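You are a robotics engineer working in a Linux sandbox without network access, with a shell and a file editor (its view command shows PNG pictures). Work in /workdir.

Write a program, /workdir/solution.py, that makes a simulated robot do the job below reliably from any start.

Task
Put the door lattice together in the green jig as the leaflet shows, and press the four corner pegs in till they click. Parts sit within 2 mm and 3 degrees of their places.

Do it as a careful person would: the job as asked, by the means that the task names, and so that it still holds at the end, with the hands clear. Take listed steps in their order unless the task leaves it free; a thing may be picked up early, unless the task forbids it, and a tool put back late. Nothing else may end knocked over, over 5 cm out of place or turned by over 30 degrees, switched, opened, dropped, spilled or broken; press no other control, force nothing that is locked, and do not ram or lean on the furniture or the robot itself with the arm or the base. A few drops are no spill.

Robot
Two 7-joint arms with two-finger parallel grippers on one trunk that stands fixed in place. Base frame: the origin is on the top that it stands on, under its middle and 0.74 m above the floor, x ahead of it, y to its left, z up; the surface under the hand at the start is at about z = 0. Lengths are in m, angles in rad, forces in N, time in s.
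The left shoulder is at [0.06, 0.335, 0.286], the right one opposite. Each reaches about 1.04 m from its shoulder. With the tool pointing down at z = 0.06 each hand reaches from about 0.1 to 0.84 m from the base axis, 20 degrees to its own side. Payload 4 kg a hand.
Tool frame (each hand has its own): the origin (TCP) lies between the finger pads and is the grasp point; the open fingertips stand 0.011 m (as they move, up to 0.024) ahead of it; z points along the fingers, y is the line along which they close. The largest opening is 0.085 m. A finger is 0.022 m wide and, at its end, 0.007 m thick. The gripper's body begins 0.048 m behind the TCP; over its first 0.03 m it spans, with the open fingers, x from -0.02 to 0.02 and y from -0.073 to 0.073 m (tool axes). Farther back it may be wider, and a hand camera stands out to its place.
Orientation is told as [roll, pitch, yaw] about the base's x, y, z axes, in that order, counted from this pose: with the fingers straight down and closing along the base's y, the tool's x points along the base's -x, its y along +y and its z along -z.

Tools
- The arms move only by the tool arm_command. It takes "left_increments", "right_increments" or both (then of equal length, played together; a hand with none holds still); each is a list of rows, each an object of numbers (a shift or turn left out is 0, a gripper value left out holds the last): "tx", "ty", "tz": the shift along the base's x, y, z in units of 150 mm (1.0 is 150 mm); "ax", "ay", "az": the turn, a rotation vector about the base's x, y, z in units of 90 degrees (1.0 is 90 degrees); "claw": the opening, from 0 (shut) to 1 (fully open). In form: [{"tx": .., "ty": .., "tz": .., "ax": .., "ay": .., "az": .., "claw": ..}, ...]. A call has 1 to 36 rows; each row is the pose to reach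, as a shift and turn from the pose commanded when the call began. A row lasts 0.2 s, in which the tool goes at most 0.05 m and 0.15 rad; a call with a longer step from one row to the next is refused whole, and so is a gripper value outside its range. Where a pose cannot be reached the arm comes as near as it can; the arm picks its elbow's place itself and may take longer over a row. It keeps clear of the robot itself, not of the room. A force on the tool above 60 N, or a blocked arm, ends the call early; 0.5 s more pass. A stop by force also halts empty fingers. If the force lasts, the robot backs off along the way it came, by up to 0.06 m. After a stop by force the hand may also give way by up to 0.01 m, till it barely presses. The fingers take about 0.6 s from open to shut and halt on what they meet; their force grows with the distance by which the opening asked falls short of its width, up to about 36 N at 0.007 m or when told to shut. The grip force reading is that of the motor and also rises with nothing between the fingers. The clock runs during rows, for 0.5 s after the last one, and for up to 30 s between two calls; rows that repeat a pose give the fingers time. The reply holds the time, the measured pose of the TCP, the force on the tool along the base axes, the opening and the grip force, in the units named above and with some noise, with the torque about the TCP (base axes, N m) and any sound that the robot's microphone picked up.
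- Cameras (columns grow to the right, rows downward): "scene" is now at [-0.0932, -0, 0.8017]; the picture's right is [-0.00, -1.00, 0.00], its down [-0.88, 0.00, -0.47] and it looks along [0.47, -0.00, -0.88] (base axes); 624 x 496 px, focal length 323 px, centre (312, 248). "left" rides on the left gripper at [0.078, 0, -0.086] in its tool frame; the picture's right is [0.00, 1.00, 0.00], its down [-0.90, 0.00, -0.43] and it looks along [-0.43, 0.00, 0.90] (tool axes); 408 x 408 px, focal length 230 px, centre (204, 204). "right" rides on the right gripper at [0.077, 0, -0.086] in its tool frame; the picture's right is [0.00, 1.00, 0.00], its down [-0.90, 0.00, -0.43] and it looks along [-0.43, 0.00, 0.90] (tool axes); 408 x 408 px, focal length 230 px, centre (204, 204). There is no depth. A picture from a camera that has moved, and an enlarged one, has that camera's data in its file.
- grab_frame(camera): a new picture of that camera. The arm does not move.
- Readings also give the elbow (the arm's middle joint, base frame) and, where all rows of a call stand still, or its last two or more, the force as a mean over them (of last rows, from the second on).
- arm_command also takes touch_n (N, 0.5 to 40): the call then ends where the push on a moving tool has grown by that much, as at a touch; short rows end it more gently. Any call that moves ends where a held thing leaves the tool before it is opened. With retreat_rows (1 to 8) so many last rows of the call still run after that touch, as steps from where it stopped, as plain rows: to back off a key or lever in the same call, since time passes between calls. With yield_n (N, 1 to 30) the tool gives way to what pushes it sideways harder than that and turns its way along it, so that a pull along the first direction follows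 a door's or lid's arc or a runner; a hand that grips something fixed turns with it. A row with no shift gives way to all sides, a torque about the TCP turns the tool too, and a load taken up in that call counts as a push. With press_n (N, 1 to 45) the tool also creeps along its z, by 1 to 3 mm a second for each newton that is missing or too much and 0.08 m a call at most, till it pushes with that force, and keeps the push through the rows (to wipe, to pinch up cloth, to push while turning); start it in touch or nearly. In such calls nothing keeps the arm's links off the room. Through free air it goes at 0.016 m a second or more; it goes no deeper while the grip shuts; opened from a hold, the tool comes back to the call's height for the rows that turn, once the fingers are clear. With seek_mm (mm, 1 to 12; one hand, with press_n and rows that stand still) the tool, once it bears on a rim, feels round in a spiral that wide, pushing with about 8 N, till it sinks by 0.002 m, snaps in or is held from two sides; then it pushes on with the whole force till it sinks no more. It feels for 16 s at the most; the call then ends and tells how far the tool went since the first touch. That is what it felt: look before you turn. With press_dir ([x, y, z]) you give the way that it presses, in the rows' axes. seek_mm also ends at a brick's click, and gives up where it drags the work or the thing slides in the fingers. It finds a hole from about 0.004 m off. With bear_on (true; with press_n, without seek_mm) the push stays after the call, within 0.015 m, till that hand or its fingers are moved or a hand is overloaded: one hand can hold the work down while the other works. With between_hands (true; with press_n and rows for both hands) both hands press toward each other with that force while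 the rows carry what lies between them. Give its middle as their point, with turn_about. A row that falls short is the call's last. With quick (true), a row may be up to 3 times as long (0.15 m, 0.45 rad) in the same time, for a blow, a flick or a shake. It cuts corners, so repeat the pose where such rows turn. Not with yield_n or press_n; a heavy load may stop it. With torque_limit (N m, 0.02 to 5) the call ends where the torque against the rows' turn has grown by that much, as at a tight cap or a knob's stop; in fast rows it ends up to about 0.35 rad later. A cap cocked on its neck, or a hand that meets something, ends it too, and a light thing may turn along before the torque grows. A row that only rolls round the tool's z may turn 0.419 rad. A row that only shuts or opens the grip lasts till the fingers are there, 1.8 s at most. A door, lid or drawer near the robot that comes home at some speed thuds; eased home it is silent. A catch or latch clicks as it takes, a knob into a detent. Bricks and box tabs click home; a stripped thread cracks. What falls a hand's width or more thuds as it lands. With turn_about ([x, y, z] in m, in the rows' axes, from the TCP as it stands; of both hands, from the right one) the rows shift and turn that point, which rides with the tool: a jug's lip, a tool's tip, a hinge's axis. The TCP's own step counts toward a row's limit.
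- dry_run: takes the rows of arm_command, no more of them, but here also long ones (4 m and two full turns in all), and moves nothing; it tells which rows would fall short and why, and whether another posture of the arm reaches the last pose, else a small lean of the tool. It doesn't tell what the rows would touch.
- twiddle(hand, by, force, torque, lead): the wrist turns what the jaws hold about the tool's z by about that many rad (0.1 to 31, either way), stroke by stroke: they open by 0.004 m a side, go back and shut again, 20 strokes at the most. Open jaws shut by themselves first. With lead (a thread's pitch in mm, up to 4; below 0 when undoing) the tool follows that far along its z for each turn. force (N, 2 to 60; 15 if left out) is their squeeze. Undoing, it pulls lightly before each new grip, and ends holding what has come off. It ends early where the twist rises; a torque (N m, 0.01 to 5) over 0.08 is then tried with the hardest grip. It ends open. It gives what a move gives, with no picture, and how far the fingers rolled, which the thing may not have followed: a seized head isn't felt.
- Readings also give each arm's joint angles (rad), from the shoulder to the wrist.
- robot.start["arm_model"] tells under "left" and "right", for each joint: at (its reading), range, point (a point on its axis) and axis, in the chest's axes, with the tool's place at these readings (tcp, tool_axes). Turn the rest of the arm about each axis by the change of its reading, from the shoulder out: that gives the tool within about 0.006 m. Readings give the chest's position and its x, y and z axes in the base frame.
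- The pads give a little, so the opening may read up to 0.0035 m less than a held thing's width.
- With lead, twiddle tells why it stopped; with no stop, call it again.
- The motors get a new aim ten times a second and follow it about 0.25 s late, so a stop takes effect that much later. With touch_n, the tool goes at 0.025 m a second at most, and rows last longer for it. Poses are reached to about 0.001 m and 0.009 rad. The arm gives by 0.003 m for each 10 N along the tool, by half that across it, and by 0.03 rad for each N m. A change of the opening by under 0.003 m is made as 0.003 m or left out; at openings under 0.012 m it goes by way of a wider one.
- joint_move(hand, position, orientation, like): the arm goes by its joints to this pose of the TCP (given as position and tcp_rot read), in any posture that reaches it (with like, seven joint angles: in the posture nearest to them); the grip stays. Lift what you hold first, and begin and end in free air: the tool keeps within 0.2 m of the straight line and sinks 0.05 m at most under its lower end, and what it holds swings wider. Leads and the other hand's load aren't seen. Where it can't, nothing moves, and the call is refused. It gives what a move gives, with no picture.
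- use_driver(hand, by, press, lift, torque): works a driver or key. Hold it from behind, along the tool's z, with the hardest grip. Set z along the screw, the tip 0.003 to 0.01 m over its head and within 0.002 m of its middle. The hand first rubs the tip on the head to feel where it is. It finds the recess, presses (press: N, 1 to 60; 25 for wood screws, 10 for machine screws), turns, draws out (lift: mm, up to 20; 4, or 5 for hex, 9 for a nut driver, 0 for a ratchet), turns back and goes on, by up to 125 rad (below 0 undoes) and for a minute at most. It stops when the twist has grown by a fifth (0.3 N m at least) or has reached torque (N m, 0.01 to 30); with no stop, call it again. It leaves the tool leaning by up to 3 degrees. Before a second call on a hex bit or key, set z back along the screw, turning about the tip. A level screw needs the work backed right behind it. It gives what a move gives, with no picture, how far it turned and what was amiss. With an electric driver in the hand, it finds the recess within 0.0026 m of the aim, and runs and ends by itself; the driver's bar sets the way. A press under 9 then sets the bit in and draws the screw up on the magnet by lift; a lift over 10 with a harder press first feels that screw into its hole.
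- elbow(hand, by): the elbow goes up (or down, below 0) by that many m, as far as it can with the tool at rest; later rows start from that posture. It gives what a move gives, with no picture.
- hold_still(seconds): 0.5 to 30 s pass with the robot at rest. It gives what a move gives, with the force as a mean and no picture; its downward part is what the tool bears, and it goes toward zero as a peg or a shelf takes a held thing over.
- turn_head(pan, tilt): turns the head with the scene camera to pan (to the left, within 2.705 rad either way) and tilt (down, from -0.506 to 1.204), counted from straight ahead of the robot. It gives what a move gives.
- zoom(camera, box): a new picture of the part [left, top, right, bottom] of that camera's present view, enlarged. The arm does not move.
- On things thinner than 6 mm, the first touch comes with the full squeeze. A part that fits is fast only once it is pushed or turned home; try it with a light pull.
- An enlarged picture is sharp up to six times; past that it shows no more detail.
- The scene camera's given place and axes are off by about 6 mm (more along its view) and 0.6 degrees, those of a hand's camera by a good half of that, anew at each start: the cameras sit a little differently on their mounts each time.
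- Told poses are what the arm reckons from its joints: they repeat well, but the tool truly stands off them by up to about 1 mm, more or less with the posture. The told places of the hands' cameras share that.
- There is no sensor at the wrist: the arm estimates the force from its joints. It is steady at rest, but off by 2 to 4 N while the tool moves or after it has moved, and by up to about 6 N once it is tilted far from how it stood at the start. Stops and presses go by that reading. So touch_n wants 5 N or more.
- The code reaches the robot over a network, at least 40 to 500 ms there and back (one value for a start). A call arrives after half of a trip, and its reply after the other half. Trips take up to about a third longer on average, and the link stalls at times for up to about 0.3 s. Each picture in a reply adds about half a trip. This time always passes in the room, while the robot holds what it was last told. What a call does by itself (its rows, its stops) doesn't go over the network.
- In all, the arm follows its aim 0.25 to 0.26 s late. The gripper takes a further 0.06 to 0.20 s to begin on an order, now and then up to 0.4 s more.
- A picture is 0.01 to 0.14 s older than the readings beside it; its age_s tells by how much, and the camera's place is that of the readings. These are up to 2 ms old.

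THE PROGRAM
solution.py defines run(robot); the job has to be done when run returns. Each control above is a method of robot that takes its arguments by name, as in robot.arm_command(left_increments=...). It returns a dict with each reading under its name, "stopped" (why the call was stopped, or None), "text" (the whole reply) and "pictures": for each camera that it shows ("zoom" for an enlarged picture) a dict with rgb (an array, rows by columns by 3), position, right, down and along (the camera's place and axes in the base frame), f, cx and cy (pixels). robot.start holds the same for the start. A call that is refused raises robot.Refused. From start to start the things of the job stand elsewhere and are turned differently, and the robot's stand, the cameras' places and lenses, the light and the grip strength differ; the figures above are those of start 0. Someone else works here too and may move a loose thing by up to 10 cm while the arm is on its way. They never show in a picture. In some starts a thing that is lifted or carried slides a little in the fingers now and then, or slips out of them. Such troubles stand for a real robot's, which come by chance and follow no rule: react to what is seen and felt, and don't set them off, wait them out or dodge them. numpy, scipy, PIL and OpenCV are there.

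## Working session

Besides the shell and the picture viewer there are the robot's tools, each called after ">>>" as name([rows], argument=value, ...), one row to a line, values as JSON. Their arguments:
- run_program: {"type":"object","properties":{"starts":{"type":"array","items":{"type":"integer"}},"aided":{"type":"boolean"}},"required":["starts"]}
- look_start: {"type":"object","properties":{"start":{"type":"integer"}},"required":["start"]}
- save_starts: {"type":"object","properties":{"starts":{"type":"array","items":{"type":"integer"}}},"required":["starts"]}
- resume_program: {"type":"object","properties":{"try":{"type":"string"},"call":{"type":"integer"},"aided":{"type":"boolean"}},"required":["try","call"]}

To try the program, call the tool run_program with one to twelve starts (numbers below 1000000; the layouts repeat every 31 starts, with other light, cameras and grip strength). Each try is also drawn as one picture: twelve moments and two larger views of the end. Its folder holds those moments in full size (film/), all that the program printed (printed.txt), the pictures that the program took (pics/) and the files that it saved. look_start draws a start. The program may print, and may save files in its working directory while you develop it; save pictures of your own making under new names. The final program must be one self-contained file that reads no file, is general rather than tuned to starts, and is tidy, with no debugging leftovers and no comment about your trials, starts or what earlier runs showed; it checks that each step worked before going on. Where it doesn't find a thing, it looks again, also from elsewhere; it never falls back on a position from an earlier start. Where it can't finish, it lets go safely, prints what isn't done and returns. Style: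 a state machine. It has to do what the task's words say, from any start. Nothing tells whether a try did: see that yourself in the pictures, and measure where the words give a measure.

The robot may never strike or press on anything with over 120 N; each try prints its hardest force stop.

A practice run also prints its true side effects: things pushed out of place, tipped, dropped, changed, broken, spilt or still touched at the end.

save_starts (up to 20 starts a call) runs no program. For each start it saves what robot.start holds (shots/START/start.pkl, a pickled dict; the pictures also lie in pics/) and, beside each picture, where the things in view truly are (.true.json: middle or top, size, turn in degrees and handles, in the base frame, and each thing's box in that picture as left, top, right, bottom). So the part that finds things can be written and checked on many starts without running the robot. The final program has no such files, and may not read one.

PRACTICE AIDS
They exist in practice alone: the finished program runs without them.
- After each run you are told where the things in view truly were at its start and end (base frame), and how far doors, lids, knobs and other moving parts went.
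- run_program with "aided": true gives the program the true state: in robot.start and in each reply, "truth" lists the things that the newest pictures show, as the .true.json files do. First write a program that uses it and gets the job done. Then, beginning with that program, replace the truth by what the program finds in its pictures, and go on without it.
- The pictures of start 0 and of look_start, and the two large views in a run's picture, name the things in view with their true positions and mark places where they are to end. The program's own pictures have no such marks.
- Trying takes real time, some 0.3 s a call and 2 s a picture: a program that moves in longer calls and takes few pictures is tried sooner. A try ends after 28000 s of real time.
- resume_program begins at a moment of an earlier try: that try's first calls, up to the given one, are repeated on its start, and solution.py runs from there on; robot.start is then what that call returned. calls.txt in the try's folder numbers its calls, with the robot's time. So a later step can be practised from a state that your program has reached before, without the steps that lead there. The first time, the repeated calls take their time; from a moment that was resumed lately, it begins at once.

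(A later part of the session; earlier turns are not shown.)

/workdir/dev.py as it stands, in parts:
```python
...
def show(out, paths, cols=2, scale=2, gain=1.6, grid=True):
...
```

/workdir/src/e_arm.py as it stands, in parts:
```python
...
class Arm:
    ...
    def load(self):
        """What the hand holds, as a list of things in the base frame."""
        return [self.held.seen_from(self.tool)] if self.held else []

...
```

```bash
cd /workdir; for s in 1 5; do echo == $s; awk '/errand.*peg/{f=1} f' runs/009_start$s/log.txt | grep -v -E "  pic |saved" | cut -c1-330 | head -75; done
```

```text
== 1
   errand right pegS(399,-200,7 q0.70) cost 0.22 open 26 [132.23 -20.     0.  ] [-5.17 -0.   23.8 ]
STATE approach t 528
   travel left [ 99.9 654.9 260.9] [180.   0.   0.] 33 miss 0.7 None
   travel right [ 448.22 -110.1   159.26] [132.23  10.     0.  ] 27 miss 0.5 None
   seen pegS(397,-198,7 q0.79) pegS(516,-52,7 q1.00)
STATE choose t 542
   errand right pegS(397,-198,7 q0.79) cost 0.22 open 26 [134.46 -20.     0.  ] [-5.17  0.   23.8 ]
STATE take t 542
   travel right [ 405.66 -207.04   57.69] [134.46 -20.     0.  ] 8 miss 0.6 None
   pre [  1.54  -0.63   0.     0.     0.   -29.23] [0.06 0.07 0.   0.   0.   4.07] 0.99 102
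   down None 0.4617921231257812 [-0.1, -1.4, 0.0]
   grip 14.0 27.3 [0.0, -1.4, 0.3]
STATE aim_peg t 552
   travel right [403.22 147.22  75.83] [139.84  69.89  -0.19] 21 miss 0.5 None
   held [ 0.19  0.52  0.52  3.28 -7.9   8.94] [0.38 0.07 0.5  9.52 7.38 6.43] 0.93 55
   jig [ 0.3  -0.92  0.01 -0.04  0.06  2.58] [0.61 0.48 0.63 1.97 1.97 5.27] 0.83 29
   insert None [-0.05 -0.15  2.73] [-0.6, -2.3, 6.6] [0.15, 0.35, 0.26]
STATE press t 568
   travel right [438.24 117.48 105.51] [140.37   0.     0.  ] 13 miss 1.0 None
   jig [ -1.7    0.13   0.25  -0.02  -0.24 -13.4 ] [0.14 0.11 0.42 1.95 1.93 1.21] 0.93 136
   peg [ 0.06  0.06 10.48 -7.62 -8.68  0.  ] [ 0.2   0.18  0.55 19.78 21.03  0.  ] 1.00 57
   call 338 arm_command | stopped in row 5 (right hand): the force on the tool changed by as much as was asked; the commanded pose now lies on the row's line, as far along as the tool got | ["right joints allow a turn about the tool's z of: [2.094, -5.236]", "stopped in row 5 (right hand): the force on the tool changed by as muc
   press 5 stopped in row 5 (right hand): the force on the tool changed by as much as was asked; the commanded pose now lies on the row's line, as far along as the tool got [0.18 0.08 8.84] [1.6, -1.1, -0.5]
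   call 340 arm_command | stopped in row 5 (right hand): the force on the tool changed by as much as was asked; the commanded pose now lies on the row's line, as far along as the tool got | ["right joints allow a turn about the tool's z of: [2.094, -5.236]", "stopped in row 5 (right hand): the force on the tool changed by as muc
   press 10 stopped in row 5 (right hand): the force on the tool changed by as much as was asked; the commanded pose now lies on the row's line, as far along as the tool got [0.08 0.28 3.94] [1.1, -2.2, 2.8]
   call 342 arm_command | stopped in row 6 (right hand): the force on the tool changed by as much as was asked; the commanded pose now lies on the row's line, as far along as the tool got | ["right joints allow a turn about the tool's z of: [2.094, -5.236]", "stopped in row 6 (right hand): the force on the tool changed by as muc
   press 20 stopped in row 6 (right hand): the force on the tool changed by as much as was asked; the commanded pose now lies on the row's line, as far along as the tool got [0.18 0.58 3.74] [-0.2, -2.6, 2.0]
   press 35 None [0.78 1.58 2.84] [-2.7, -7.4, 21.9]
   jig [ 0.44  0.11  0.02 -0.02 -0.32  2.3 ] [0.15 0.14 0.47 1.98 1.94 1.4 ] 0.93 112
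   peg [-0.03 -0.06  4.14 -6.68 -1.67  0.  ] [ 0.22  0.2   0.62 20.77 21.76  0.  ] 1.00 45
STATE choose t 587
   errand right pegS(516,-52,7 q1.00) cost 0.50 open 26 [-18.05 -20.    -0.  ] [-5.17  0.   23.8 ]
STATE approach t 587
   travel right [577.98  30.44 159.26] [-18.05  10.     0.  ] 35 miss 1.5 None
   seen pegS(516,-52,7 q1.00)
STATE choose t 596
   errand right pegS(516,-52,7 q1.00) cost 0.50 open 26 [-19.03 -20.     0.  ] [-5.17 -0.   23.8 ]
STATE take t 596
   travel right [503.54 -47.39  57.69] [-19.03 -20.     0.  ] 7 miss 1.1 None
   pre [ 0.92  0.03  0.   -0.   -0.   15.83] [0.07 0.04 0.   0.   0.   4.21] 1.00 98
   down None 1.4903257922226238 [1.4, -2.9, -0.7]
   grip 14.0 27.2 [1.5, -3.0, -0.3]
STATE aim_peg t 606
   travel right [305.97 109.49  76.77] [-10.35  70.18  -0.22] 21 miss 0.9 None
   held [  0.2   -0.44   0.03   0.89 -30.98   2.89] [ 0.54  0.08  0.76  9.62 11.84  6.66] 0.80 56
   jig [ 0.52 -0.59 -0.04 -0.06 -0.02 -1.16] [0.97 0.7  0.66 1.99 1.99 6.61] 1.00 23
   call 365 arm_command | stopped in row 5 (right hand): the force on the tool changed by as much as was asked; the commanded pose now lies on the row's line, as far along as the tool got | ["right joints allow a turn about the tool's z of: [5.76, -1.396]", "stopped in row 5 (right hand): the force on the tool changed by as much
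   insert stopped in row 5 (right hand): the force on the tool changed by as much as was asked; the commanded pose now lies on the row's line, as far along as the tool got [-0.27 -0.28  2.56] [-0.2, -0.2, 1.6] [0.03, 0.1, 0.01]
STATE press t 621
   travel right [262.95 117.52 105.75] [-10.71   0.     0.  ] 13 miss 0.3 None
   jig [ 0.34 -0.15  0.19  0.33  0.2   5.5 ] [0.34 0.16 0.55 1.85 1.97 1.94] 0.89 132
   peg [ 0.25 -0.1  13.04  7.4  23.48  0.  ] [ 0.28  0.07  0.62  6.29 11.38  0.  ] 1.00 57
   call 375 arm_command | stopped in row 5 (right hand): the force on the tool changed by as much as was asked; the commanded pose now lies on the row's line, as far along as the tool got | ["right joints allow a turn about the tool's z of: [5.585, -2.094]", "stopped in row 5 (right hand): the force on the tool changed by as muc
   press 5 stopped in row 5 (right hand): the force on the tool changed by as much as was asked; the commanded pose now lies on the row's line, as far along as the tool got [-0.64  0.31  4.07] [1.9, -1.7, -1.5]
   call 377 arm_command | stopped in row 4 (right hand): the force on the tool changed by as much as was asked; the commanded pose now lies on the row's line, as far along as the tool got | ["right joints allow a turn about the tool's z of: [5.585, -2.094]", "stopped in row 4 (right hand): the force on the tool changed by as muc
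   press 10 stopped in row 4 (right hand): the force on the tool changed by as much as was asked; the commanded pose now lies on the row's line, as far along as the tool got [-0.34  0.41  2.87] [1.5, 0.9, 1.2]
   call 379 arm_command | stopped in row 6 (right hand): the force on the tool changed by as much as was asked; the commanded pose now lies on the row's line, as far along as the tool got | ["right joints allow a turn about the tool's z of: [5.585, -2.094]", 'heard: snap', "stopped in row 6 (right hand): the force on the tool ch
   press 20 stopped in row 6 (right hand): the force on the tool changed by as much as was asked; the commanded pose now lies on the row's line, as far along as the tool got [ 0.16  1.01 -1.63] [1.3, -4.0, 1.5]
   press 35 None [ 0.16  1.21 -2.13] [-0.9, -4.7, 19.2]
   jig [0.14 0.41 0.25 0.54 0.23 0.45] [0.33 0.16 0.52 1.82 1.96 1.9 ] 1.00 111
   peg [  0.29  -0.03  -0.11 -10.9    0.73  -0.  ] [ 0.26  0.09  0.6  12.25 25.66  0.  ] 1.00 59
STATE choose t 641
   errand right pegS(187,-437,7 q0.75) cost 1.02 open 26 [135.29 -20.    -0.  ] [-5.17 -0.   23.8 ]
STATE approach t 641
   travel right [ 270.23 -382.8   160.59] [135.29 -10.     0.  ] 37 miss 0.7 None
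   seen pegS(254,-396,7 q0.96) pegS(189,-439,7 q0.96)
STATE choose t 650
   errand right pegS(189,-439,7 q0.96) cost 1.23 open 26 [-179.67  -25.      0.  ] [-4.98  0.   25.12]
STATE take t 650
   travel right [ 204.5  -438.99   57.76] [-179.67  -25.      0.  ] 12 miss 0.6 None
   pre [ 0.11 -0.95  0.   -0.    0.   10.61] [0.11 0.03 0.   0.   0.   4.53] 1.00 92
   down None 0.6024631846023383 [0.4, -0.7, 0.7]
   grip 14.0 26.2 [0.4, -0.6, 0.7]
STATE aim_peg t 659
   travel right [438.61 -73.47  78.89] [89.51 65.31 -0.38] 34 miss 0.7 None
== 5
   errand right pegS(535,5,7 q1.00) cost 0.42 open 26 [100.44 -25.     0.  ] [-4.98  0.   25.12]
STATE approach t 516
   travel left [100.  654.9 260.8] [180.   0.   0.] 28 miss 0.7 None
   travel right [432.68  20.03 159.27] [100.44  10.     0.  ] 34 miss 0.8 None
   seen pegS(535,5,7 q0.86) pegS(461,-117,7 q1.00)
STATE choose t 534
   errand right pegS(535,5,7 q0.86) cost 0.42 open 26 [ 98.67 -25.     0.  ] [-4.98 -0.   25.12]
STATE take t 534
   travel right [537.52 -10.15  57.76] [ 98.67 -25.     0.  ] 8 miss 0.4 None
   pre [ 0.08 -1.35  0.    0.    0.   52.95] [0.04 0.09 0.   0.   0.   4.44] 0.99 89
   down None 0.4972271531678594 [0.9, -0.7, -0.6]
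   grip 14.0 40.0 [1.0, -0.8, -0.7]
STATE aim_peg t 543
   travel right [399.54 189.32  78.39] [149.76  65.02   0.22] 27 miss 5.5 None
   held [-0.22  0.91 -0.28  2.5   0.15  5.68] [0.42 0.11 0.6  9.76 9.77 9.06] 0.85 46
   jig [-0.78  1.7  -0.12 -0.15  0.09  7.1 ] [0.93 0.83 0.69 2.   2.   7.89] 1.00 13
   call 310 arm_command | stopped in row 3 (right hand): the force on the tool changed by as much as was asked; the commanded pose now lies on the row's line, as far along as the tool got | ["right joints allow a turn about the tool's z of: [1.222, -5.411]", "stopped in row 3 (right hand): the force on the tool changed by as muc
   insert stopped in row 3 (right hand): the force on the tool changed by as much as was asked; the commanded pose now lies on the row's line, as far along as the tool got [0.4  0.16 8.85] [-1.9, -0.6, -0.6] [0.02, -0.48, 0.36]
STATE press t 560
   travel right [437.5  168.6  105.45] [151.2   0.    0. ] 12 miss 0.8 None
   jig [-0.24 -0.14 -0.06 -0.08 -0.15 -2.61] [0.22 0.16 0.52 1.99 1.96 1.83] 0.99 100
   peg [0. 0. 5. 0. 0. 0.] [ 0.4  0.4  6.  30.  30.   0. ] 0.00 48
   press 5 None [ -0.47   0.37 -12.19] [-0.7, 0.2, 0.5]
   press 10 None [  0.03  -0.33 -11.19] [-0.6, 2.3, -2.8]
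   press 20 None [  0.13   0.37 -11.99] [-0.2, 1.9, 1.0]
   press 35 None [ -0.37  -0.23 -11.99] [0.2, -0.3, -0.2]
   jig [ 0.2  -0.07  0.02 -0.03 -0.22 -0.76] [0.21 0.16 0.53 1.98 1.96 1.78] 0.99 102
   peg [0. 0. 5. 0. 0. 0.] [ 0.4  0.4  6.  30.  30.   0. ] 0.00 56
STATE choose t 578
   errand right pegS(522,145,7 q1.00) cost 0.40 open 26 [-37.9 -20.    0. ] [-5.17  0.   23.8 ]
STATE approach t 578
   travel right [489.21  47.57 159.27] [-37.9  10.    0. ] 30 miss 0.5 None
   seen pegS(521,145,7 q0.96)
STATE choose t 587
   errand right pegS(521,145,7 q0.96) cost 0.39 open 26 [-36.65 -20.     0.  ] [-5.17 -0.   23.8 ]
STATE take t 587
   travel right [510.48 152.92  57.69] [-36.65 -20.     0.  ] 7 miss 0.7 None
   pre [ -0.85   0.11   0.    -0.    -0.   -16.3 ] [0.07 0.05 0.   0.   0.   4.25] 0.97 98
   down None 0.8224668967806029 [-2.4, 0.2, -1.3]
   grip 14.0 39.9 [-2.3, 0.4, -1.0]
STATE aim_peg t 598
   travel right [305.29 152.36  75.71] [-20.97  70.    -0.56] 23 miss 0.5 None
   held [  0.02   0.16  -0.12   2.37 -17.34   6.76] [ 0.52  0.08  0.78  9.65 11.13  6.75] 0.71 56
   jig [-0.24  0.5   0.05  0.03  0.03 -0.62] [0.98 0.6  0.64 1.98 1.98 5.99] 0.92 24
   insert None [ 0.2  -0.14  2.66] [-0.6, 1.5, 2.8] [0.23, 0.56, -0.05]
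STATE press t 616
   travel right [261.7  168.68 105.46] [-18.22   0.     0.  ] 13 miss 0.8 None
   jig [-0.61  0.4  -0.02 -0.02  0.06  0.79] [0.36 0.19 0.56 1.86 1.96 2.21] 0.90 102
   peg [ 0.1  -0.13 11.06  6.29  8.68 -0.  ] [ 0.28  0.11  0.67 14.85 25.86  0.  ] 1.00 47
   call 355 arm_command | stopped in row 4 (right hand): the force on the tool changed by as much as was asked; the commanded pose now lies on the row's line, as far along as the tool got | ["right joints allow a turn about the tool's z of: [5.411, -2.269]", "stopped in row 4 (right hand): the force on the tool changed by as muc
   press 5 stopped in row 4 (right hand): the force on the tool changed by as much as was asked; the commanded pose now lies on the row's line, as far along as the tool got [-0.5   0.59  8.96] [-1.1, -0.5, -1.8]
   call 357 arm_command | stopped in row 5 (right hand): the force on the tool changed by as much as was asked; the commanded pose now lies on the row's line, as far along as the tool got | ["right joints allow a turn about the tool's z of: [5.411, -2.269]", "stopped in row 5 (right hand): the force on the tool changed by as muc
   press 10 stopped in row 5 (right hand): the force on the tool changed by as much as was asked; the commanded pose now lies on the row's line, as far along as the tool got [0.   0.39 3.96] [-1.3, -0.4, -0.2]
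   call 359 arm_command | stopped in row 7 (right hand): the force on the tool changed by as much as was asked; the commanded pose now lies on the row's line, as far along as the tool got | ["right joints allow a turn about the tool's z of: [5.411, -2.269]", 'heard: snap', "stopped in row 7 (right hand): the force on the tool ch
   press 20 stopped in row 7 (right hand): the force on the tool changed by as much as was asked; the commanded pose now lies on the row's line, as far along as the tool got [ 0.3   0.59 -0.84] [-1.2, 0.0, 1.0]
   press 35 None [ 0.3   0.99 -1.04] [-3.0, -3.4, 19.3]
   jig [ 0.32 -0.19  0.05  0.15  0.15  0.15] [0.34 0.18 0.53 1.84 1.96 2.07] 0.96 106
   peg [ 0.01  0.05  0.66 -1.88 10.28 -0.  ] [ 0.27  0.11  0.64 14.47 25.36  0.  ] 1.00 52
STATE choose t 638
nothing to take
STATE finish t 638
   travel right [ 100.  -655.1  260.8] [180.   0.   0.] 43 miss 0.6 None
```

```bash
cd /workdir && for s in 2 7; do echo == $s; tail -14 runs/009_start$s/log.txt | cut -c1-500; done; python3 - <<'E'
import pickle
def replies(d):
    f=open(d+'/replies.pkl','rb'); out=[]
    while True:
        try: out.append(pickle.load(f))
        except EOFError: return out
R=replies('runs/009_start7')
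print([(i,len(r[2].get('truth') or [])) for i,r in enumerate(R) if r[2].get('truth')][:80])
print(R[-1][2]['text']); print(R[-2][2]['text'])
R=replies('runs/009_start2')
print(R[-1][2]['text'])
E
```

```text
== 2
   travel right [ 556.65 -265.87  159.02] [138.14  10.     0.  ] 25 miss 1.6 None
   pic 295 grab_frame
   seen blockU(489,-229,11 q0.92) pegS(517,-360,7 q0.93)
STATE choose t 482
   saved 295
   errand right pegS(517,-360,7 q0.93) cost 0.46 open 26 [136.12 -25.     0.  ] [-4.98  0.   25.12]
STATE take t 482
   travel right [ 527.49 -370.12   57.76] [136.12 -25.     0.  ] 8 miss 0.8 None
   pic 297 zoom
   pre [ 1.25 -0.85 -0.    0.    0.   34.73] [0.06 0.06 0.   0.   0.   4.42] 1.00 90
   down None 0.766895174260223 [1.7, 1.9, -0.5]
   grip 14.1 36.8 [1.7, 1.7, -0.5]
STATE aim_peg t 492
   travel right [398.49 191.47  78.19] [150.03  65.08  -0.05] 24 miss 12.8 None
== 7
   travel right [ 482.06 -400.3   159.05] [67.42 10.    0.  ] 21 miss 0.5 None
   pic 304 grab_frame
   seen pegS(426,-389,7 q0.96) pegS(379,-392,7 q0.75) pegS(469,-403,7 q0.79)
STATE choose t 486
   saved 304
   errand right pegS(379,-392,7 q0.75) cost 0.46 open 26 [ 68.08 -25.     0.  ] [-4.98  0.   25.12]
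STATE take t 486
   travel right [ 373.14 -406.37   57.76] [ 68.08 -25.     0.  ] 8 miss 1.0 None
   pic 306 zoom
   pre [-0.76 -1.89 -0.    0.   -0.   -3.44] [0.04 0.08 0.   0.   0.   4.31] 1.00 89
   down None 0.35625022066512213 [-1.4, -2.0, 0.8]
   grip 14.1 25.2 [-1.4, -2.2, 0.8]
STATE aim_peg t 495
   travel right [398.79 191.17  78.11] [149.58  65.02  -0.37] 32 miss 11.7 None
[(285, 13), (286, 15), (287, 15), (288, 15), (289, 15), (290, 15), (291, 15), (292, 15), (293, 15), (294, 15), (295, 15), (297, 15), (298, 15), (299, 14), (300, 14), (301, 13), (302, 13), (303, 15), (304, 16), (305, 16), (306, 16), (307, 16), (308, 16), (309, 16), (310, 16), (311, 16), (312, 16)]
t: 501.9
left_position: [0.0996, 0.6552, 0.2604]
left_tcp_rot: [0.0, 0.0, 3.142]
left_contact_force: [0.8, 0.7, -0.3]
left_wrist_torque: [-0.22, 0.32, 0.02]
left_finger_gap: 0.0847
left_grasp_force: 0.0
left_joint angles: [-1.398, 0.103, 0.061, 1.909, -0.007, 1.131, 1.463]
left_elbow: [0.0619, 0.3741, 0.704]
right_position: [0.4055, 0.182, 0.0811]
right_tcp_rot: [0.0, 1.112, 2.595]
right_contact_force: [-0.1, 0.6, -1.2]
right_wrist_torque: [-0.06, -0.1, 0.16]
right_finger_gap: 0.0141
right_grasp_force: 24.4
right_joint angles: [1.607, 1.346, 0.574, 0.885, 0.478, 1.415, -2.068]
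right_elbow: [0.0511, 0.081, 0.376]
right hand out of reach, approached as far as the arm can: row 30 (row 30: the arm would meet the robot's body; short by 0.011 m and 0.035 rad)
right joints allow a turn about the tool's z of: [1.047, -0.349]
chest position: [0.0001, -0.0001, 0.2857]
chest axes: [[1.0, 0.0, 0.0], [0.0, 1.0, 0.0], [0.0, 0.0, 1.0]]
head pan, tilt: [-0.002, 1.086]
t: 495.2
left_position: [0.0997, 0.6552, 0.2604]
left_tcp_rot: [0.002, 0.0, 3.142]
left_contact_force: [0.8, 0.7, -0.3]
left_mean force: [0.8, 0.7, -0.33]
left_wrist_torque: [-0.21, 0.32, 0.03]
left_finger_gap: 0.0847
left_grasp_force: 0.1
left_joint angles: [-1.398, 0.103, 0.061, 1.909, -0.007, 1.131, 1.463]
left_elbow: [0.0619, 0.3741, 0.704]
right_position: [0.3724, -0.4083, 0.0282]
right_tcp_rot: [0.0, -0.436, 1.182]
right_contact_force: [-1.4, -2.2, 0.8]
right_mean force: [-1.53, -2.05, 0.81]
right_wrist_torque: [0.02, -0.15, 0.28]
right_finger_gap: 0.0141
right_grasp_force: 25.2
right_joint angles: [-0.757, 0.679, -0.143, 2.248, -0.813, 0.466, -0.543]
right_elbow: [0.2481, -0.515, 0.6139]
right joints allow a turn about the tool's z of: [2.967, -5.585]
chest position: [0.0001, -0.0001, 0.2857]
chest axes: [[1.0, 0.0, 0.0], [0.0, 1.0, 0.0], [0.0, 0.0, 1.0]]
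head pan, tilt: [-0.002, 1.086]
t: 497.0
left_position: [0.0997, 0.6548, 0.2612]
left_tcp_rot: [0.004, 0.004, 3.136]
left_contact_force: [-0.2, -1.8, -0.9]
left_wrist_torque: [0.19, -0.16, -0.03]
left_finger_gap: 0.0851
left_grasp_force: 0.1
left_joint angles: [-1.384, 0.101, 0.08, 1.909, -0.014, 1.134, 1.475]
left_elbow: [0.063, 0.3738, 0.7041]
right_position: [0.407, 0.1827, 0.0821]
right_tcp_rot: [0.007, 1.106, 2.625]
right_contact_force: [0.1, -1.6, 0.7]
right_wrist_torque: [0.17, 0.11, 0.31]
right_finger_gap: 0.0141
right_grasp_force: 36.7
right_joint angles: [1.639, 1.346, 0.648, 0.916, 0.414, 1.367, -2.028]
right_elbow: [0.0389, 0.081, 0.3761]
right hand out of reach, approached as far as the arm can: row 22 (row 22: the arm would meet the robot's body; short by 0.012 m and 0.035 rad)
right joints allow a turn about the tool's z of: [1.047, -5.411]
chest position: [-0.0001, -0.0002, 0.2857]
chest axes: [[1.0, 0.0, 0.0], [0.0, 1.0, 0.0], [0.0, 0.0, 1.0]]
head pan, tilt: [-0.002, 1.086]
```

```bash
cd /workdir && grep -n "pic" runs/009_start1/log.txt | tail -34 | awk '{print $3,$4}' | tr '\n' ';'; ls runs/009_start1/pics/*.png | tail -34 | xargs -n1 basename | tr '\n' ' '; python3 -c "
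from dev import *
import glob
F=sorted(f for f in glob.glob('runs/009_start1/pics/*zoom.png') if int(f.split('/')[-1][:3])>300)
show('pics/a.png',F[:7]+F[8:13],4,1.0,grid=False)"
```

```text
264 grab_frame;266 zoom;273 grab_frame;278 grab_frame;286 grab_frame;288 grab_frame;290 zoom;297 grab_frame;302 grab_frame;310 grab_frame;313 grab_frame;315 zoom;322 zoom;327 zoom;329 zoom;331 zoom;334 zoom;347 zoom;350 grab_frame;352 zoom;359 zoom;364 zoom;366 zoom;368 zoom;371 zoom;384 zoom;387 grab_frame;389 zoom;394 zoom;399 zoom;401 zoom;403 zoom;406 zoom;419 zoom;301_left.png 303_zoom.png 311_left.png 316_left.png 324_left.png 326_left.png 328_zoom.png 336_left.png 341_left.png 349_left.png 353_right.png 355_zoom.png 362_zoom.png 367_zoom.png 369_zoom.png 372_zoom.png 375_zoom.png 388_zoom.png 392_right.png 394_zoom.png 401_zoom.png 406_zoom.png 408_zoom.png 410_zoom.png 413_zoom.png 427_zoom.png 430_right.png 432_zoom.png 438_zoom.png 443_zoom.png 445_zoom.png 447_zoom.png 450_zoom.png 463_zoom.png 
```

View /workdir/pics/a.png

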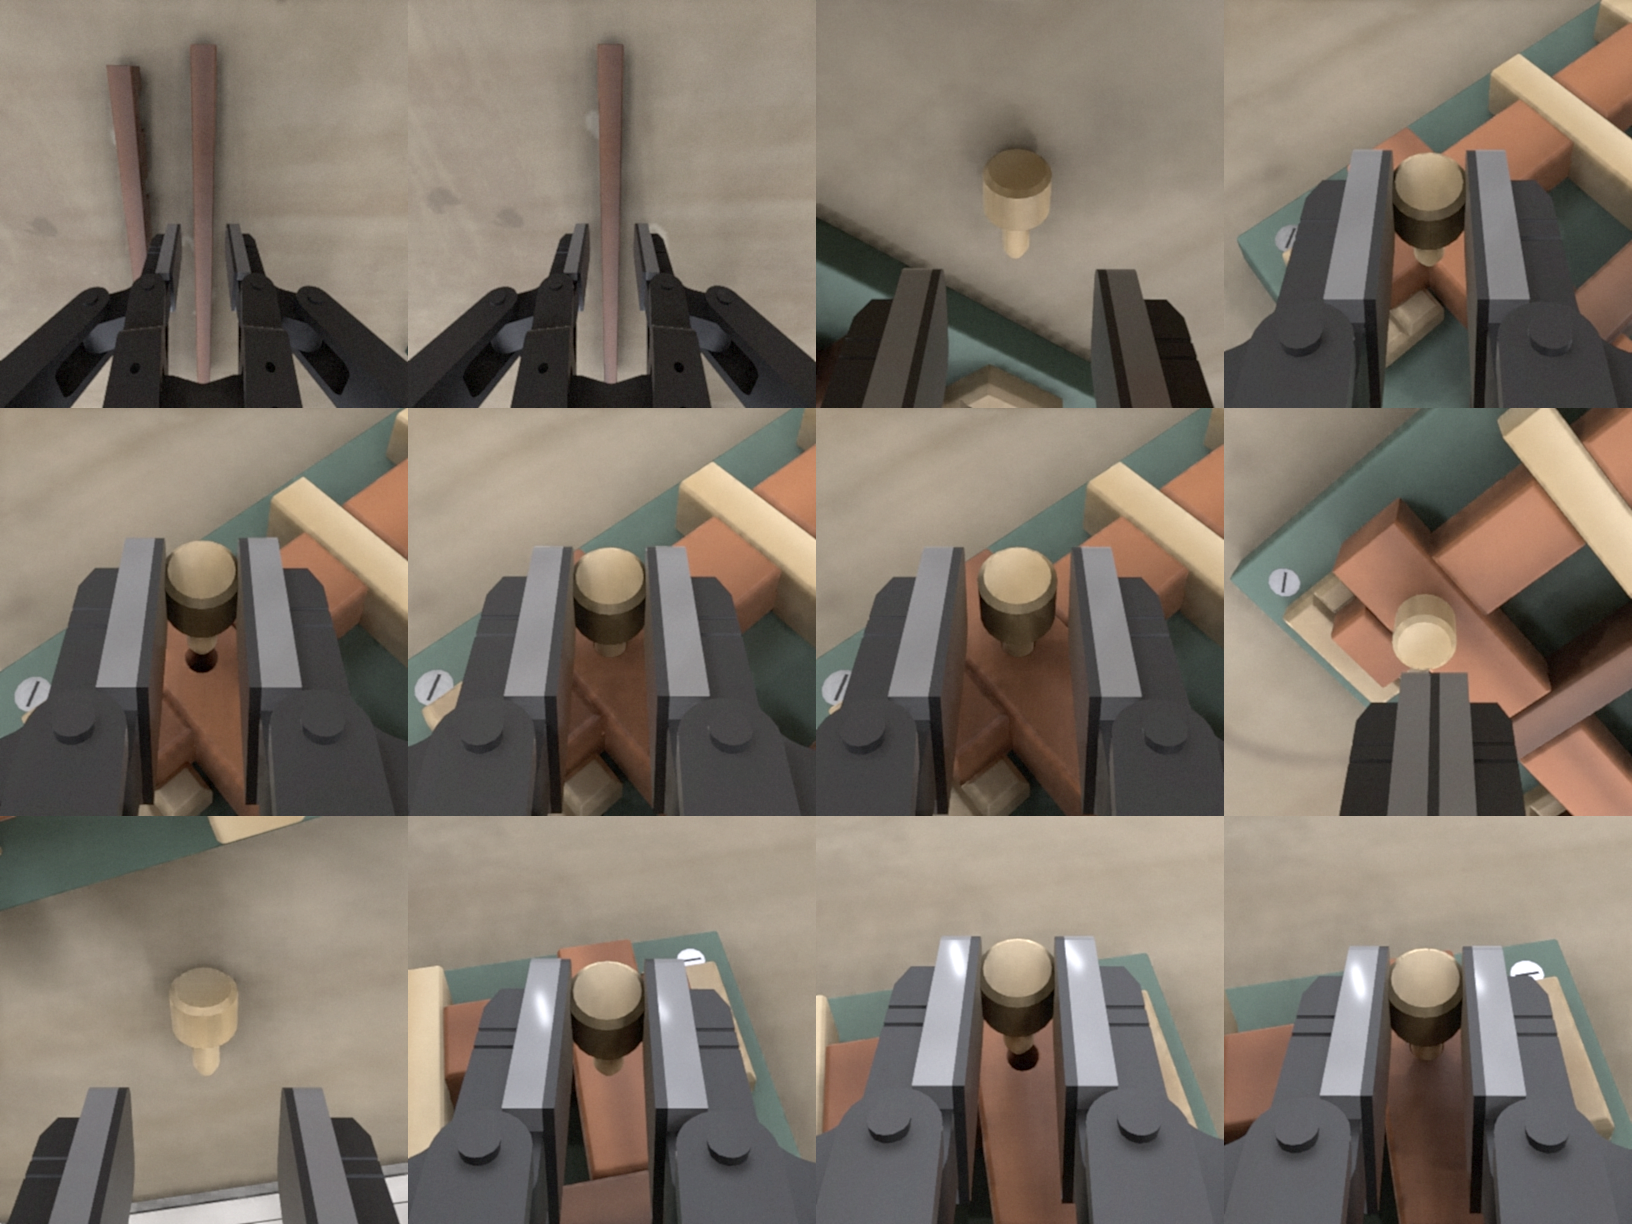

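```bash
cd /workdir && cat > rp.py <<'E'
import pickle,glob,json,numpy as np
from PIL import Image
def replies(d):
    f=open(d+'/replies.pkl','rb'); out=[]
    while True:
        try: out.append(pickle.load(f))
        except EOFError: return out
E
for s in 1 2 5 7; do echo == $s; grep -E "held" runs/009_start$s/log.txt | tr -d '[]' | awk '{m=0; for(i=2;i<=4;i++) if($i>m||-$i>m) m=($i>0?$i:-$i); if(m>1.3||$14<0.85) print}'; grep -E "  pre" runs/009_start$s/log.txt | tr -d '[]' | awk '{m=0; for(i=2;i<=4;i++) if($i>m||-$i>m) m=($i>0?$i:-$i); if(m>2||$14<0.9) print}';  grep -E "   seat" runs/009_start$s/log.txt | cut -c1-100 | tr -d '[],' | awk '{printf "%s/%s ",$5,$8}'; echo; grep -E "   check" runs/009_start$s/log.txt | tr -d '[],' | awk '{printf "%s,%s,%s(%s) ",$2,$3,$7,$14}'; echo; grep -c "STATE approach" runs/009_start$s/log.txt; grep -c "STATE take" runs/009_start$s/log.txt; grep -E "errand|loose" runs/009_start$s/log.txt | cut -c1-60 | awk '{printf "%s %s | ", substr($2,1,1),$3}'; echo; done; awk '/errand.*peg/{f=1} f' runs/009_start1/log.txt | grep -v -E "  pic |saved|call" | cut -c1-230 | tail -22;  python3 -c "
from rp import *
R=replies('runs/009_start7'); print(R[285][0],R[285][2]['truth'][:2]); print(R[284][0],R[284][2].keys())"
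```

```text
== 1
   held  0.44  1.71 -0.13 -0.06  2.88  1.64 0.08 0.2  0.27 4.81 3.05 1.92 0.90 122
   held   0.2   -0.44   0.03   0.89 -30.98   2.89  0.54  0.08  0.76  9.62 11.84  6.66 0.80 56
   held  0.2  -0.85 -0.18  4.37 -8.    9.74 0.46 0.08 0.63 9.53 9.89 7.59 0.82 44
   pre  1.35 -0.05 -0.    0.    0.    6.92  0.69  1.27  0.    0.    0.   13.55 0.09 136
   press 5 stopped in row 5 (right hand): the force on the tool changed by as much as was asked; the commanded pose now lies on the row's line, as far along as the tool got 0.18 0.08 8.84 1.6, -1.1, -0.5
   press 10 stopped in row 5 (right hand): the force on the tool changed by as much as was asked; the commanded pose now lies on the row's line, as far along as the tool got 0.08 0.28 3.94 1.1, -2.2, 2.8
   press 20 stopped in row 6 (right hand): the force on the tool changed by as much as was asked; the commanded pose now lies on the row's line, as far along as the tool got 0.18 0.58 3.74 -0.2, -2.6, 2.0
   press 35 None 0.78 1.58 2.84 -2.7, -7.4, 21.9
   press 5 stopped in row 5 (right hand): the force on the tool changed by as much as was asked; the commanded pose now lies on the row's line, as far along as the tool got -0.64  0.31  4.07 1.9, -1.7, -1.5
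   press 10 stopped in row 4 (right hand): the force on the tool changed by as much as was asked; the commanded pose now lies on the row's line, as far along as the tool got -0.34  0.41  2.87 1.5, 0.9, 1.2
   press 20 stopped in row 6 (right hand): the force on the tool changed by as much as was asked; the commanded pose now lies on the row's line, as far along as the tool got  0.16  1.01 -1.63 1.3, -4.0, 1.5
   press 35 None  0.16  1.21 -2.13 -0.9, -4.7, 19.2
   press 5 stopped in row 5 (right hand): the force on the tool changed by as much as was asked; the commanded pose now lies on the row's line, as far along as the tool got 0.38 0.49 8.8  1.1, -1.0, -0.4
   press 10 stopped in row 5 (right hand): the force on the tool changed by as much as was asked; the commanded pose now lies on the row's line, as far along as the tool got -0.52 -0.41  4.1  1.4, -1.3, 1.6
   press 20 stopped in row 6 (right hand): the force on the tool changed by as much as was asked; the commanded pose now lies on the row's line, as far along as the tool got -0.12 -0.11  1.3  0.7, -3.1, 0.1
   press 35 None  0.38  0.29 -2.   -2.1, -3.3, 24.0
0.02/4.1 -0.03/3.4 -0.14/4.4 -0.05/5.7 -0.72/4.6 -0.12/3.4 -0.23/4.8 -0.18/4.3 -0.57/4.2 -0.19/5.1 -0.5/7.0 
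0.16,0.31,-0.46(0.96) -0.54,-0.52,-1.21(0.88) 0.35,0.42,0.01(0.91) -0.47,0.13,-4.45(0.96) -0.66,-0.38,-1.24(0.96) 0.05,-0.48,-2.43(0.94) -0.56,-0.1,-2.95(0.97) -0.35,0.34,-3.95(0.96) -0.6,0.08,0.93(0.96) 0.52,0.21,2.5(0.89) -0.11,0.06,2.86(0.82) 
16
15
b q0.99) | l railU(361,204,9 | l railU(360,205,9 | r railU(334,282,9 | r railU(336,281,9 | r railU(257,272,9 | r railU(257,271,9 | l darkU(269,439,9 | l darkU(269,439,9 | l stileU(216,-193,9 | l stileU(217,-193,9 | l stileU(325,-250,9 | l stileU(327,-250,9 | r paleU(452,-515,9 | r paleU(454,-513,9 | l paleU(325,-291,9 | l paleU(326,-293,9 | r paleU(365,-443,9 | r paleU(364,-445,9 | r paleU(326,-334,9 | r paleU(328,-335,9 | l darkD(344,349,9 | l darkD(342,350,9 | l darkD(334,394,9 | l darkD(334,393,9 | r pegS(399,-200,7 | r pegS(397,-198,7 | r pegS(516,-52,7 | r pegS(516,-52,7 | r pegS(187,-437,7 | r pegS(189,-439,7 | 
== 2
0.38/3.8 0.2/5.7 0.14/4.2 6/the -0.41/3.9 -0.27/5.1 1.84/7.9 5/the 0.14/6.5 -0.21/4.4 0.27/6.3 
0.26,0.39,-0.08(0.93) -0.19,0.55,1.51(0.91) 0.32,0.08,0.92(0.93) -0.03,1.4,-7.45(0.74) -0.,0.02,-4.6(1.00) 0.67,-0.35,0.17(0.97) -0.63,-0.62,-1.32(0.97) 0.24,0.31,0.27(0.96) -0.13,0.1,-3.9(0.94) 0.35,-0.09,-0.55(0.89) 0.09,-0.15,2.4(0.92) 
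12
12
b q0.95) | l railU(430,271,9 | l railU(431,270,9 | l railU(277,511,9 | l railU(277,511,9 | l darkU(355,360,9 | l darkU(356,360,9 | l stileU(294,-145,9 | l stileU(296,-146,9 | l stileU(323,-216,9 | l stileU(326,-217,9 | l paleU(296,-264,9 | l paleU(298,-265,9 | l paleU(284,-313,9 | l paleU(289,-314,9 | r paleU(360,-374,9 | r paleU(360,-373,9 | r paleU(299,-511,9 | r paleU(301,-511,9 | l darkD(351,405,9 | l darkD(351,405,9 | l darkD(314,443,9 | l darkD(315,443,9 | r pegS(516,-362,7 | r pegS(517,-360,7 | 
== 5
   held   0.02   0.16  -0.12   2.37 -17.34   6.76  0.52  0.08  0.78  9.65 11.13  6.75 0.71 56
   press 5 None  -0.47   0.37 -12.19 -0.7, 0.2, 0.5
   press 10 None   0.03  -0.33 -11.19 -0.6, 2.3, -2.8
   press 20 None   0.13   0.37 -11.99 -0.2, 1.9, 1.0
   press 35 None  -0.37  -0.23 -11.99 0.2, -0.3, -0.2
   press 5 stopped in row 4 (right hand): the force on the tool changed by as much as was asked; the commanded pose now lies on the row's line, as far along as the tool got -0.5   0.59  8.96 -1.1, -0.5, -1.8
   press 10 stopped in row 5 (right hand): the force on the tool changed by as much as was asked; the commanded pose now lies on the row's line, as far along as the tool got 0.   0.39 3.96 -1.3, -0.4, -0.2
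   press 20 stopped in row 7 (right hand): the force on the tool changed by as much as was asked; the commanded pose now lies on the row's line, as far along as the tool got  0.3   0.59 -0.84 -1.2, 0.0, 1.0
   press 35 None  0.3   0.99 -1.04 -3.0, -3.4, 19.3
0.02/4.0 0.35/4.9 0.02/2.2 0.1/2.6 -0.08/3.6 0.71/5.0 0.37/3.1 -0.12/7.6 0.13/8.8 0.29/2.5 -0.06/1.8 
-0.02,0.21,1.29(0.99) -0.11,-0.17,-1.92(0.88) 0.37,0.39,-1.38(0.94) 0.41,0.1,-3.05(0.98) 0.37,-0.04,0.38(0.97) -0.29,0.1,-1.04(0.92) -0.14,-0.76,2.08(0.95) 0.53,0.69,0.32(0.94) -0.39,-0.38,3.01(0.96) -0.21,0.77,-1.16(0.91) -0.34,0.35,-1.28(0.88) 
13
13
b q0.94) | r railU(313,246,9 | r railU(313,246,9 | r railU(315,311,9 | r railU(315,311,9 | l darkU(352,363,9 | l darkU(353,362,9 | l stileU(226,-130,9 | l stileU(226,-131,9 | l stileU(329,-199,9 | l stileU(329,-199,9 | l paleU(293,-255,9 | l paleU(293,-256,9 | l paleU(226,-294,9 | l paleU(225,-295,9 | r paleU(415,-431,9 | r paleU(415,-430,9 | r paleU(280,-449,9 | r paleU(279,-448,9 | l darkD(359,473,9 | l darkD(359,474,9 | l darkD(377,403,9 | l darkD(378,402,9 | r pegS(535,5,7 | r pegS(535,5,7 | r pegS(522,145,7 | r pegS(521,145,7 | 
== 7
   held  0.04 -1.45 -0.13 -1.73  2.03 -8.46 0.12 0.18 0.27 4.63 3.55 2.31 0.98 124
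   pre 0. 0. 0. 0. 0. 0.  4.    4.    0.    0.    0.   34.91 0.00 137
0.3/3.1 0.34/6.1 0.27/4.4 0.3/7.7 -0.04/4.3 0.27/4.5 0.13/5.2 0.34/3.3 0.69/7.9 -0.02/2.1 -0.07/5.6 
0.5,-0.33,-1.1(0.93) -0.58,0.28,-0.25(0.93) 0.31,0.14,2.11(0.92) -0.59,0.64,-4.6(0.96) 0.45,-1.05,-3.03(0.99) -0.46,-0.11,1.2(0.94) -0.66,-0.06,-2.88(0.84) -0.11,-0.15,3.94(0.95) 0.01,-0.15,3.62(0.94) -0.58,0.17,3.1(0.87) -0.35,0.88,8.02(0.93) 
14
13
b q0.97) | l railU(421,320,9 | l railU(421,319,9 | r railU(376,251,9 | r railU(376,251,9 | l railU(432,274,9 | l railU(431,274,9 | l darkU(329,367,9 | l darkU(329,367,9 | l stileU(295,-153,9 | l stileU(294,-154,9 | l stileU(295,-204,9 | l stileU(296,-204,9 | l paleU(324,-248,9 | l paleU(323,-249,9 | l paleU(326,-293,9 | l paleU(326,-293,9 | r paleU(255,-462,9 | r paleU(254,-462,9 | r paleU(234,-364,9 | r paleU(236,-363,9 | l darkD(445,479,9 | l darkD(445,478,9 | l darkD(350,402,9 | l darkD(350,403,9 | r pegS(378,-393,7 | r pegS(379,-392,7 | 
   pre [ 0.11 -0.95  0.   -0.    0.   10.61] [0.11 0.03 0.   0.   0.   4.53] 1.00 92
   down None 0.6024631846023383 [0.4, -0.7, 0.7]
   grip 14.0 26.2 [0.4, -0.6, 0.7]
STATE aim_peg t 659
   travel right [438.61 -73.47  78.89] [89.51 65.31 -0.38] 34 miss 0.7 None
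   held [ 0.2  -0.85 -0.18  4.37 -8.    9.74] [0.46 0.08 0.63 9.53 9.89 7.59] 0.82 44
   jig [ 0.09  1.55 -0.11  0.07  0.04  1.93] [0.85 0.56 0.68 2.   1.99 6.65] 0.88 25
   insert stopped in row 5 (right hand): the force on the tool changed by as much as was asked; the commanded pose now lies on the row's line, as far along as the tool got [-0.68 -0.19  2.04] [1.1, -1.3, 2.5] [0.23, 0.28, -0.1]
STATE press t 677
   travel right [ 438.48 -117.45  106.07] [91.21  0.    0.  ] 12 miss 0.4 None
   jig [-0.38 -0.16 -0.07  0.06  0.45 -6.62] [0.28 0.21 0.4  1.88 1.94 2.23] 0.93 121
   peg [  0.     0.08  11.01 -18.2    2.81  -0.  ] [ 0.06  0.26  0.57 26.46 11.08  0.  ] 1.00 54
   press 5 stopped in row 5 (right hand): the force on the tool changed by as much as was asked; the commanded pose now lies on the row's line, as far along as the tool got [0.38 0.49 8.8 ] [1.1, -1.0, -0.4]
   press 10 stopped in row 5 (right hand): the force on the tool changed by as much as was asked; the commanded pose now lies on the row's line, as far along as the tool got [-0.52 -0.41  4.1 ] [1.4, -1.3, 1.6]
   press 20 stopped in row 6 (right hand): the force on the tool changed by as much as was asked; the commanded pose now lies on the row's line, as far along as the tool got [-0.12 -0.11  1.3 ] [0.7, -3.1, 0.1]
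   press 35 None [ 0.38  0.29 -2.  ] [-2.1, -3.3, 24.0]
   jig [ 0.24 -0.3  -0.27  0.29  0.5  -0.21] [0.26 0.21 0.38 1.87 1.93 1.99] 0.97 124
   peg [ -0.01  -0.13   0.24 -14.54   5.54   0.  ] [ 0.07  0.28  0.57 27.1  11.85  0.  ] 0.98 62
STATE choose t 697
nothing to take
STATE finish t 697
   travel right [  99.9 -655.1  260.9] [180.   0.   0.] 26 miss 0.7 None
arm_command [{'name': 'long frame rail', 'centre': [0.262, 0.05, 0.021], 'size': [0.28, 0.02, 0.018], 'yaw': -90.0, 'tilt': 0, 'foot_top_z': [0.012, 0.03]}, {'name': 'long frame rail', 'centre': [0.438, 0.05, 0.021], 'size': [0.28, 0.02, 0.018], 'yaw': -90.0, 'tilt': 0, 'foot_top_z': [0.012, 0.03]}]
arm_command dict_keys(['stopped', 'text', 't', 'left_position', 'left_tcp_rot', 'left_contact_force', 'left_wrist_torque', 'left_finger_gap', 'left_grasp_force', 'left_joint angles', 'left_elbow', 'right_position', 'right_tcp_rot', 'right_contact_force', 'right_wrist_torque', 'right_finger_gap', 'right_grasp_force', 'right_joint angles', 'right_elbow', "left joints allow a turn about the tool's z of", 'chest position', 'chest axes', 'head pan, tilt', 'truth', 'pictures'])
```

```bash
cd /workdir && grep -n -B14 -A8 "seat stopped" runs/009_start2/log.txt | grep -v -E "saved" | cut -c1-250; grep "seat stopped" runs/009_start2/log.txt | cut -c170-
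```

```text
136-   pic 106 zoom
137-   pre [ 0.32 -0.08  0.   -0.   -0.   -0.58] [0.1  0.11 0.   0.   0.   1.58] 1.00 141
138-   down None 0.7426152478125727 [-1.2, -0.5, -0.1]
139-   grip 20.1 36.9 [-0.8, -0.7, -0.7]
140-STATE align t 190
141-   travel left [380.6  167.42 106.24] [-179.88   -0.     -0.29] 15 miss 0.5 None
142-   pic 111 grab_frame
143-   held [ 0.08  0.46 -0.12  0.15  1.6   2.43] [0.1  0.35 0.28 4.99 3.58 4.23] 0.90 92
144-   jig [ 0.49 -0.16  0.19  0.21  0.   -0.44] [0.21 0.2  0.57 1.94 1.98 1.9 ] 0.94 77
145-   pic 116 grab_frame
146-   held [ 0.26 -0.26 -0.12  0.04  1.66 -2.36] [0.1  0.31 0.28 4.97 3.56 3.74] 1.00 93
147-   jig [ 0.1  -0.05 -0.01 -0.01  0.01 -0.24] [0.17 0.15 0.17 0.5  0.5  1.38] 0.91 77
148-STATE seat t 201
149-   call 120 arm_command | stopped in row 6 (left hand): the force on the tool changed by as much as was asked; the commanded pose now lies on the row's line, as far along as the tool got | ["left joints allow a turn about the tool's z of: [4.712,
150:   seat stopped in row 6 (left hand): the force on the tool changed by as much as was asked; the commanded pose now lies on the row's line, as far along as the tool got [ 0.32 -0.1   3.52] [-0.2, -0.2, 2.0] [0.09, 0.02, 0.1]
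151-STATE check t 206
152-   travel left [381.77  45.54 139.53] [-149.68   10.     -0.  ] 8 miss 0.4 None
153-   pic 124 grab_frame
154-   jig [-0.25 -0.32 -0.08  0.33 -0.09  1.11] [0.12 0.22 0.26 1.81 1.71 0.99] 0.85 140
155-   check [-0.03  1.4   0.   -0.   -0.   -7.45] [0.28 0.16 0.   0.   0.   2.37] 0.74 124
156-STATE choose t 208
158-   errand left stileU(323,-216,9 q0.99) cost 0.19 open 32 [-0.98  0.    0.  ] [-30.     0.    20.44]
--
262-   pic 199 zoom
263-   pre [ 0.39  0.34  0.    0.   -0.    0.06] [0.15 0.12 0.   0.   0.   1.75] 1.00 126
264-   down None 1.195455705332767 [0.5, 1.6, 1.7]
265-   grip 12.200000000000001 36.9 [0.9, 1.9, 1.7]
266-STATE align t 341
267-   travel right [373.47  25.33 106.95] [-179.67    0.11   -0.  ] 18 miss 0.6 None
268-   pic 206 grab_frame
269-   held [-0.09  0.2  -0.11 -0.15  1.59  3.26] [0.13 0.23 0.29 4.97 3.83 2.77] 1.00 93
270-   jig [-1.76  1.3  -0.35  0.05 -0.09 -5.83] [0.11 0.3  0.29 1.82 1.86 1.04] 0.89 100
271-   pic 211 grab_frame
272-   held [-0.06 -0.31 -0.11 -0.15  1.61  1.02] [0.13 0.21 0.29 4.96 3.86 2.7 ] 1.00 93
273-   jig [-0.05 -0.21  0.04 -0.04 -0.01  0.24] [0.08 0.33 0.17 0.5  0.5  1.08] 0.94 50
274-STATE seat t 354
275-   call 215 arm_command | stopped in row 5 (right hand): the force on the tool changed by as much as was asked; the commanded pose now lies on the row's line, as far along as the tool got | ["right joints allow a turn about the tool's z of: [3.14
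276:   seat stopped in row 5 (right hand): the force on the tool changed by as much as was asked; the commanded pose now lies on the row's line, as far along as the tool got [0.26 0.02 7.26] [-0.2, -0.4, 0.3] [-0.09, -0.25, 0.1]
277-STATE check t 358
278-   travel right [378.77 -94.84 140.05] [-149.68   10.      0.  ] 8 miss 1.0 None
279-   pic 219 grab_frame
280-   jig [ 0.11  0.06  0.01 -0.21 -0.03  0.74] [0.21 0.19 0.41 1.88 1.93 1.72] 0.88 131
281-   check [ 0.24  0.31  0.   -0.    0.    0.27] [0.29 0.1  0.   0.   0.   1.67] 0.96 109
282-STATE choose t 360
284-   errand right paleU(299,-511,9 q0.99) cost 0.66 open 24 [-168.83  -15.      0.  ] [-22.41   0.    29.45]
[ 0.32 -0.1   3.52] [-0.2, -0.2, 2.0] [0.09, 0.02, 0.1]
 [0.26 0.02 7.26] [-0.2, -0.4, 0.3] [-0.09, -0.25, 0.1]
```

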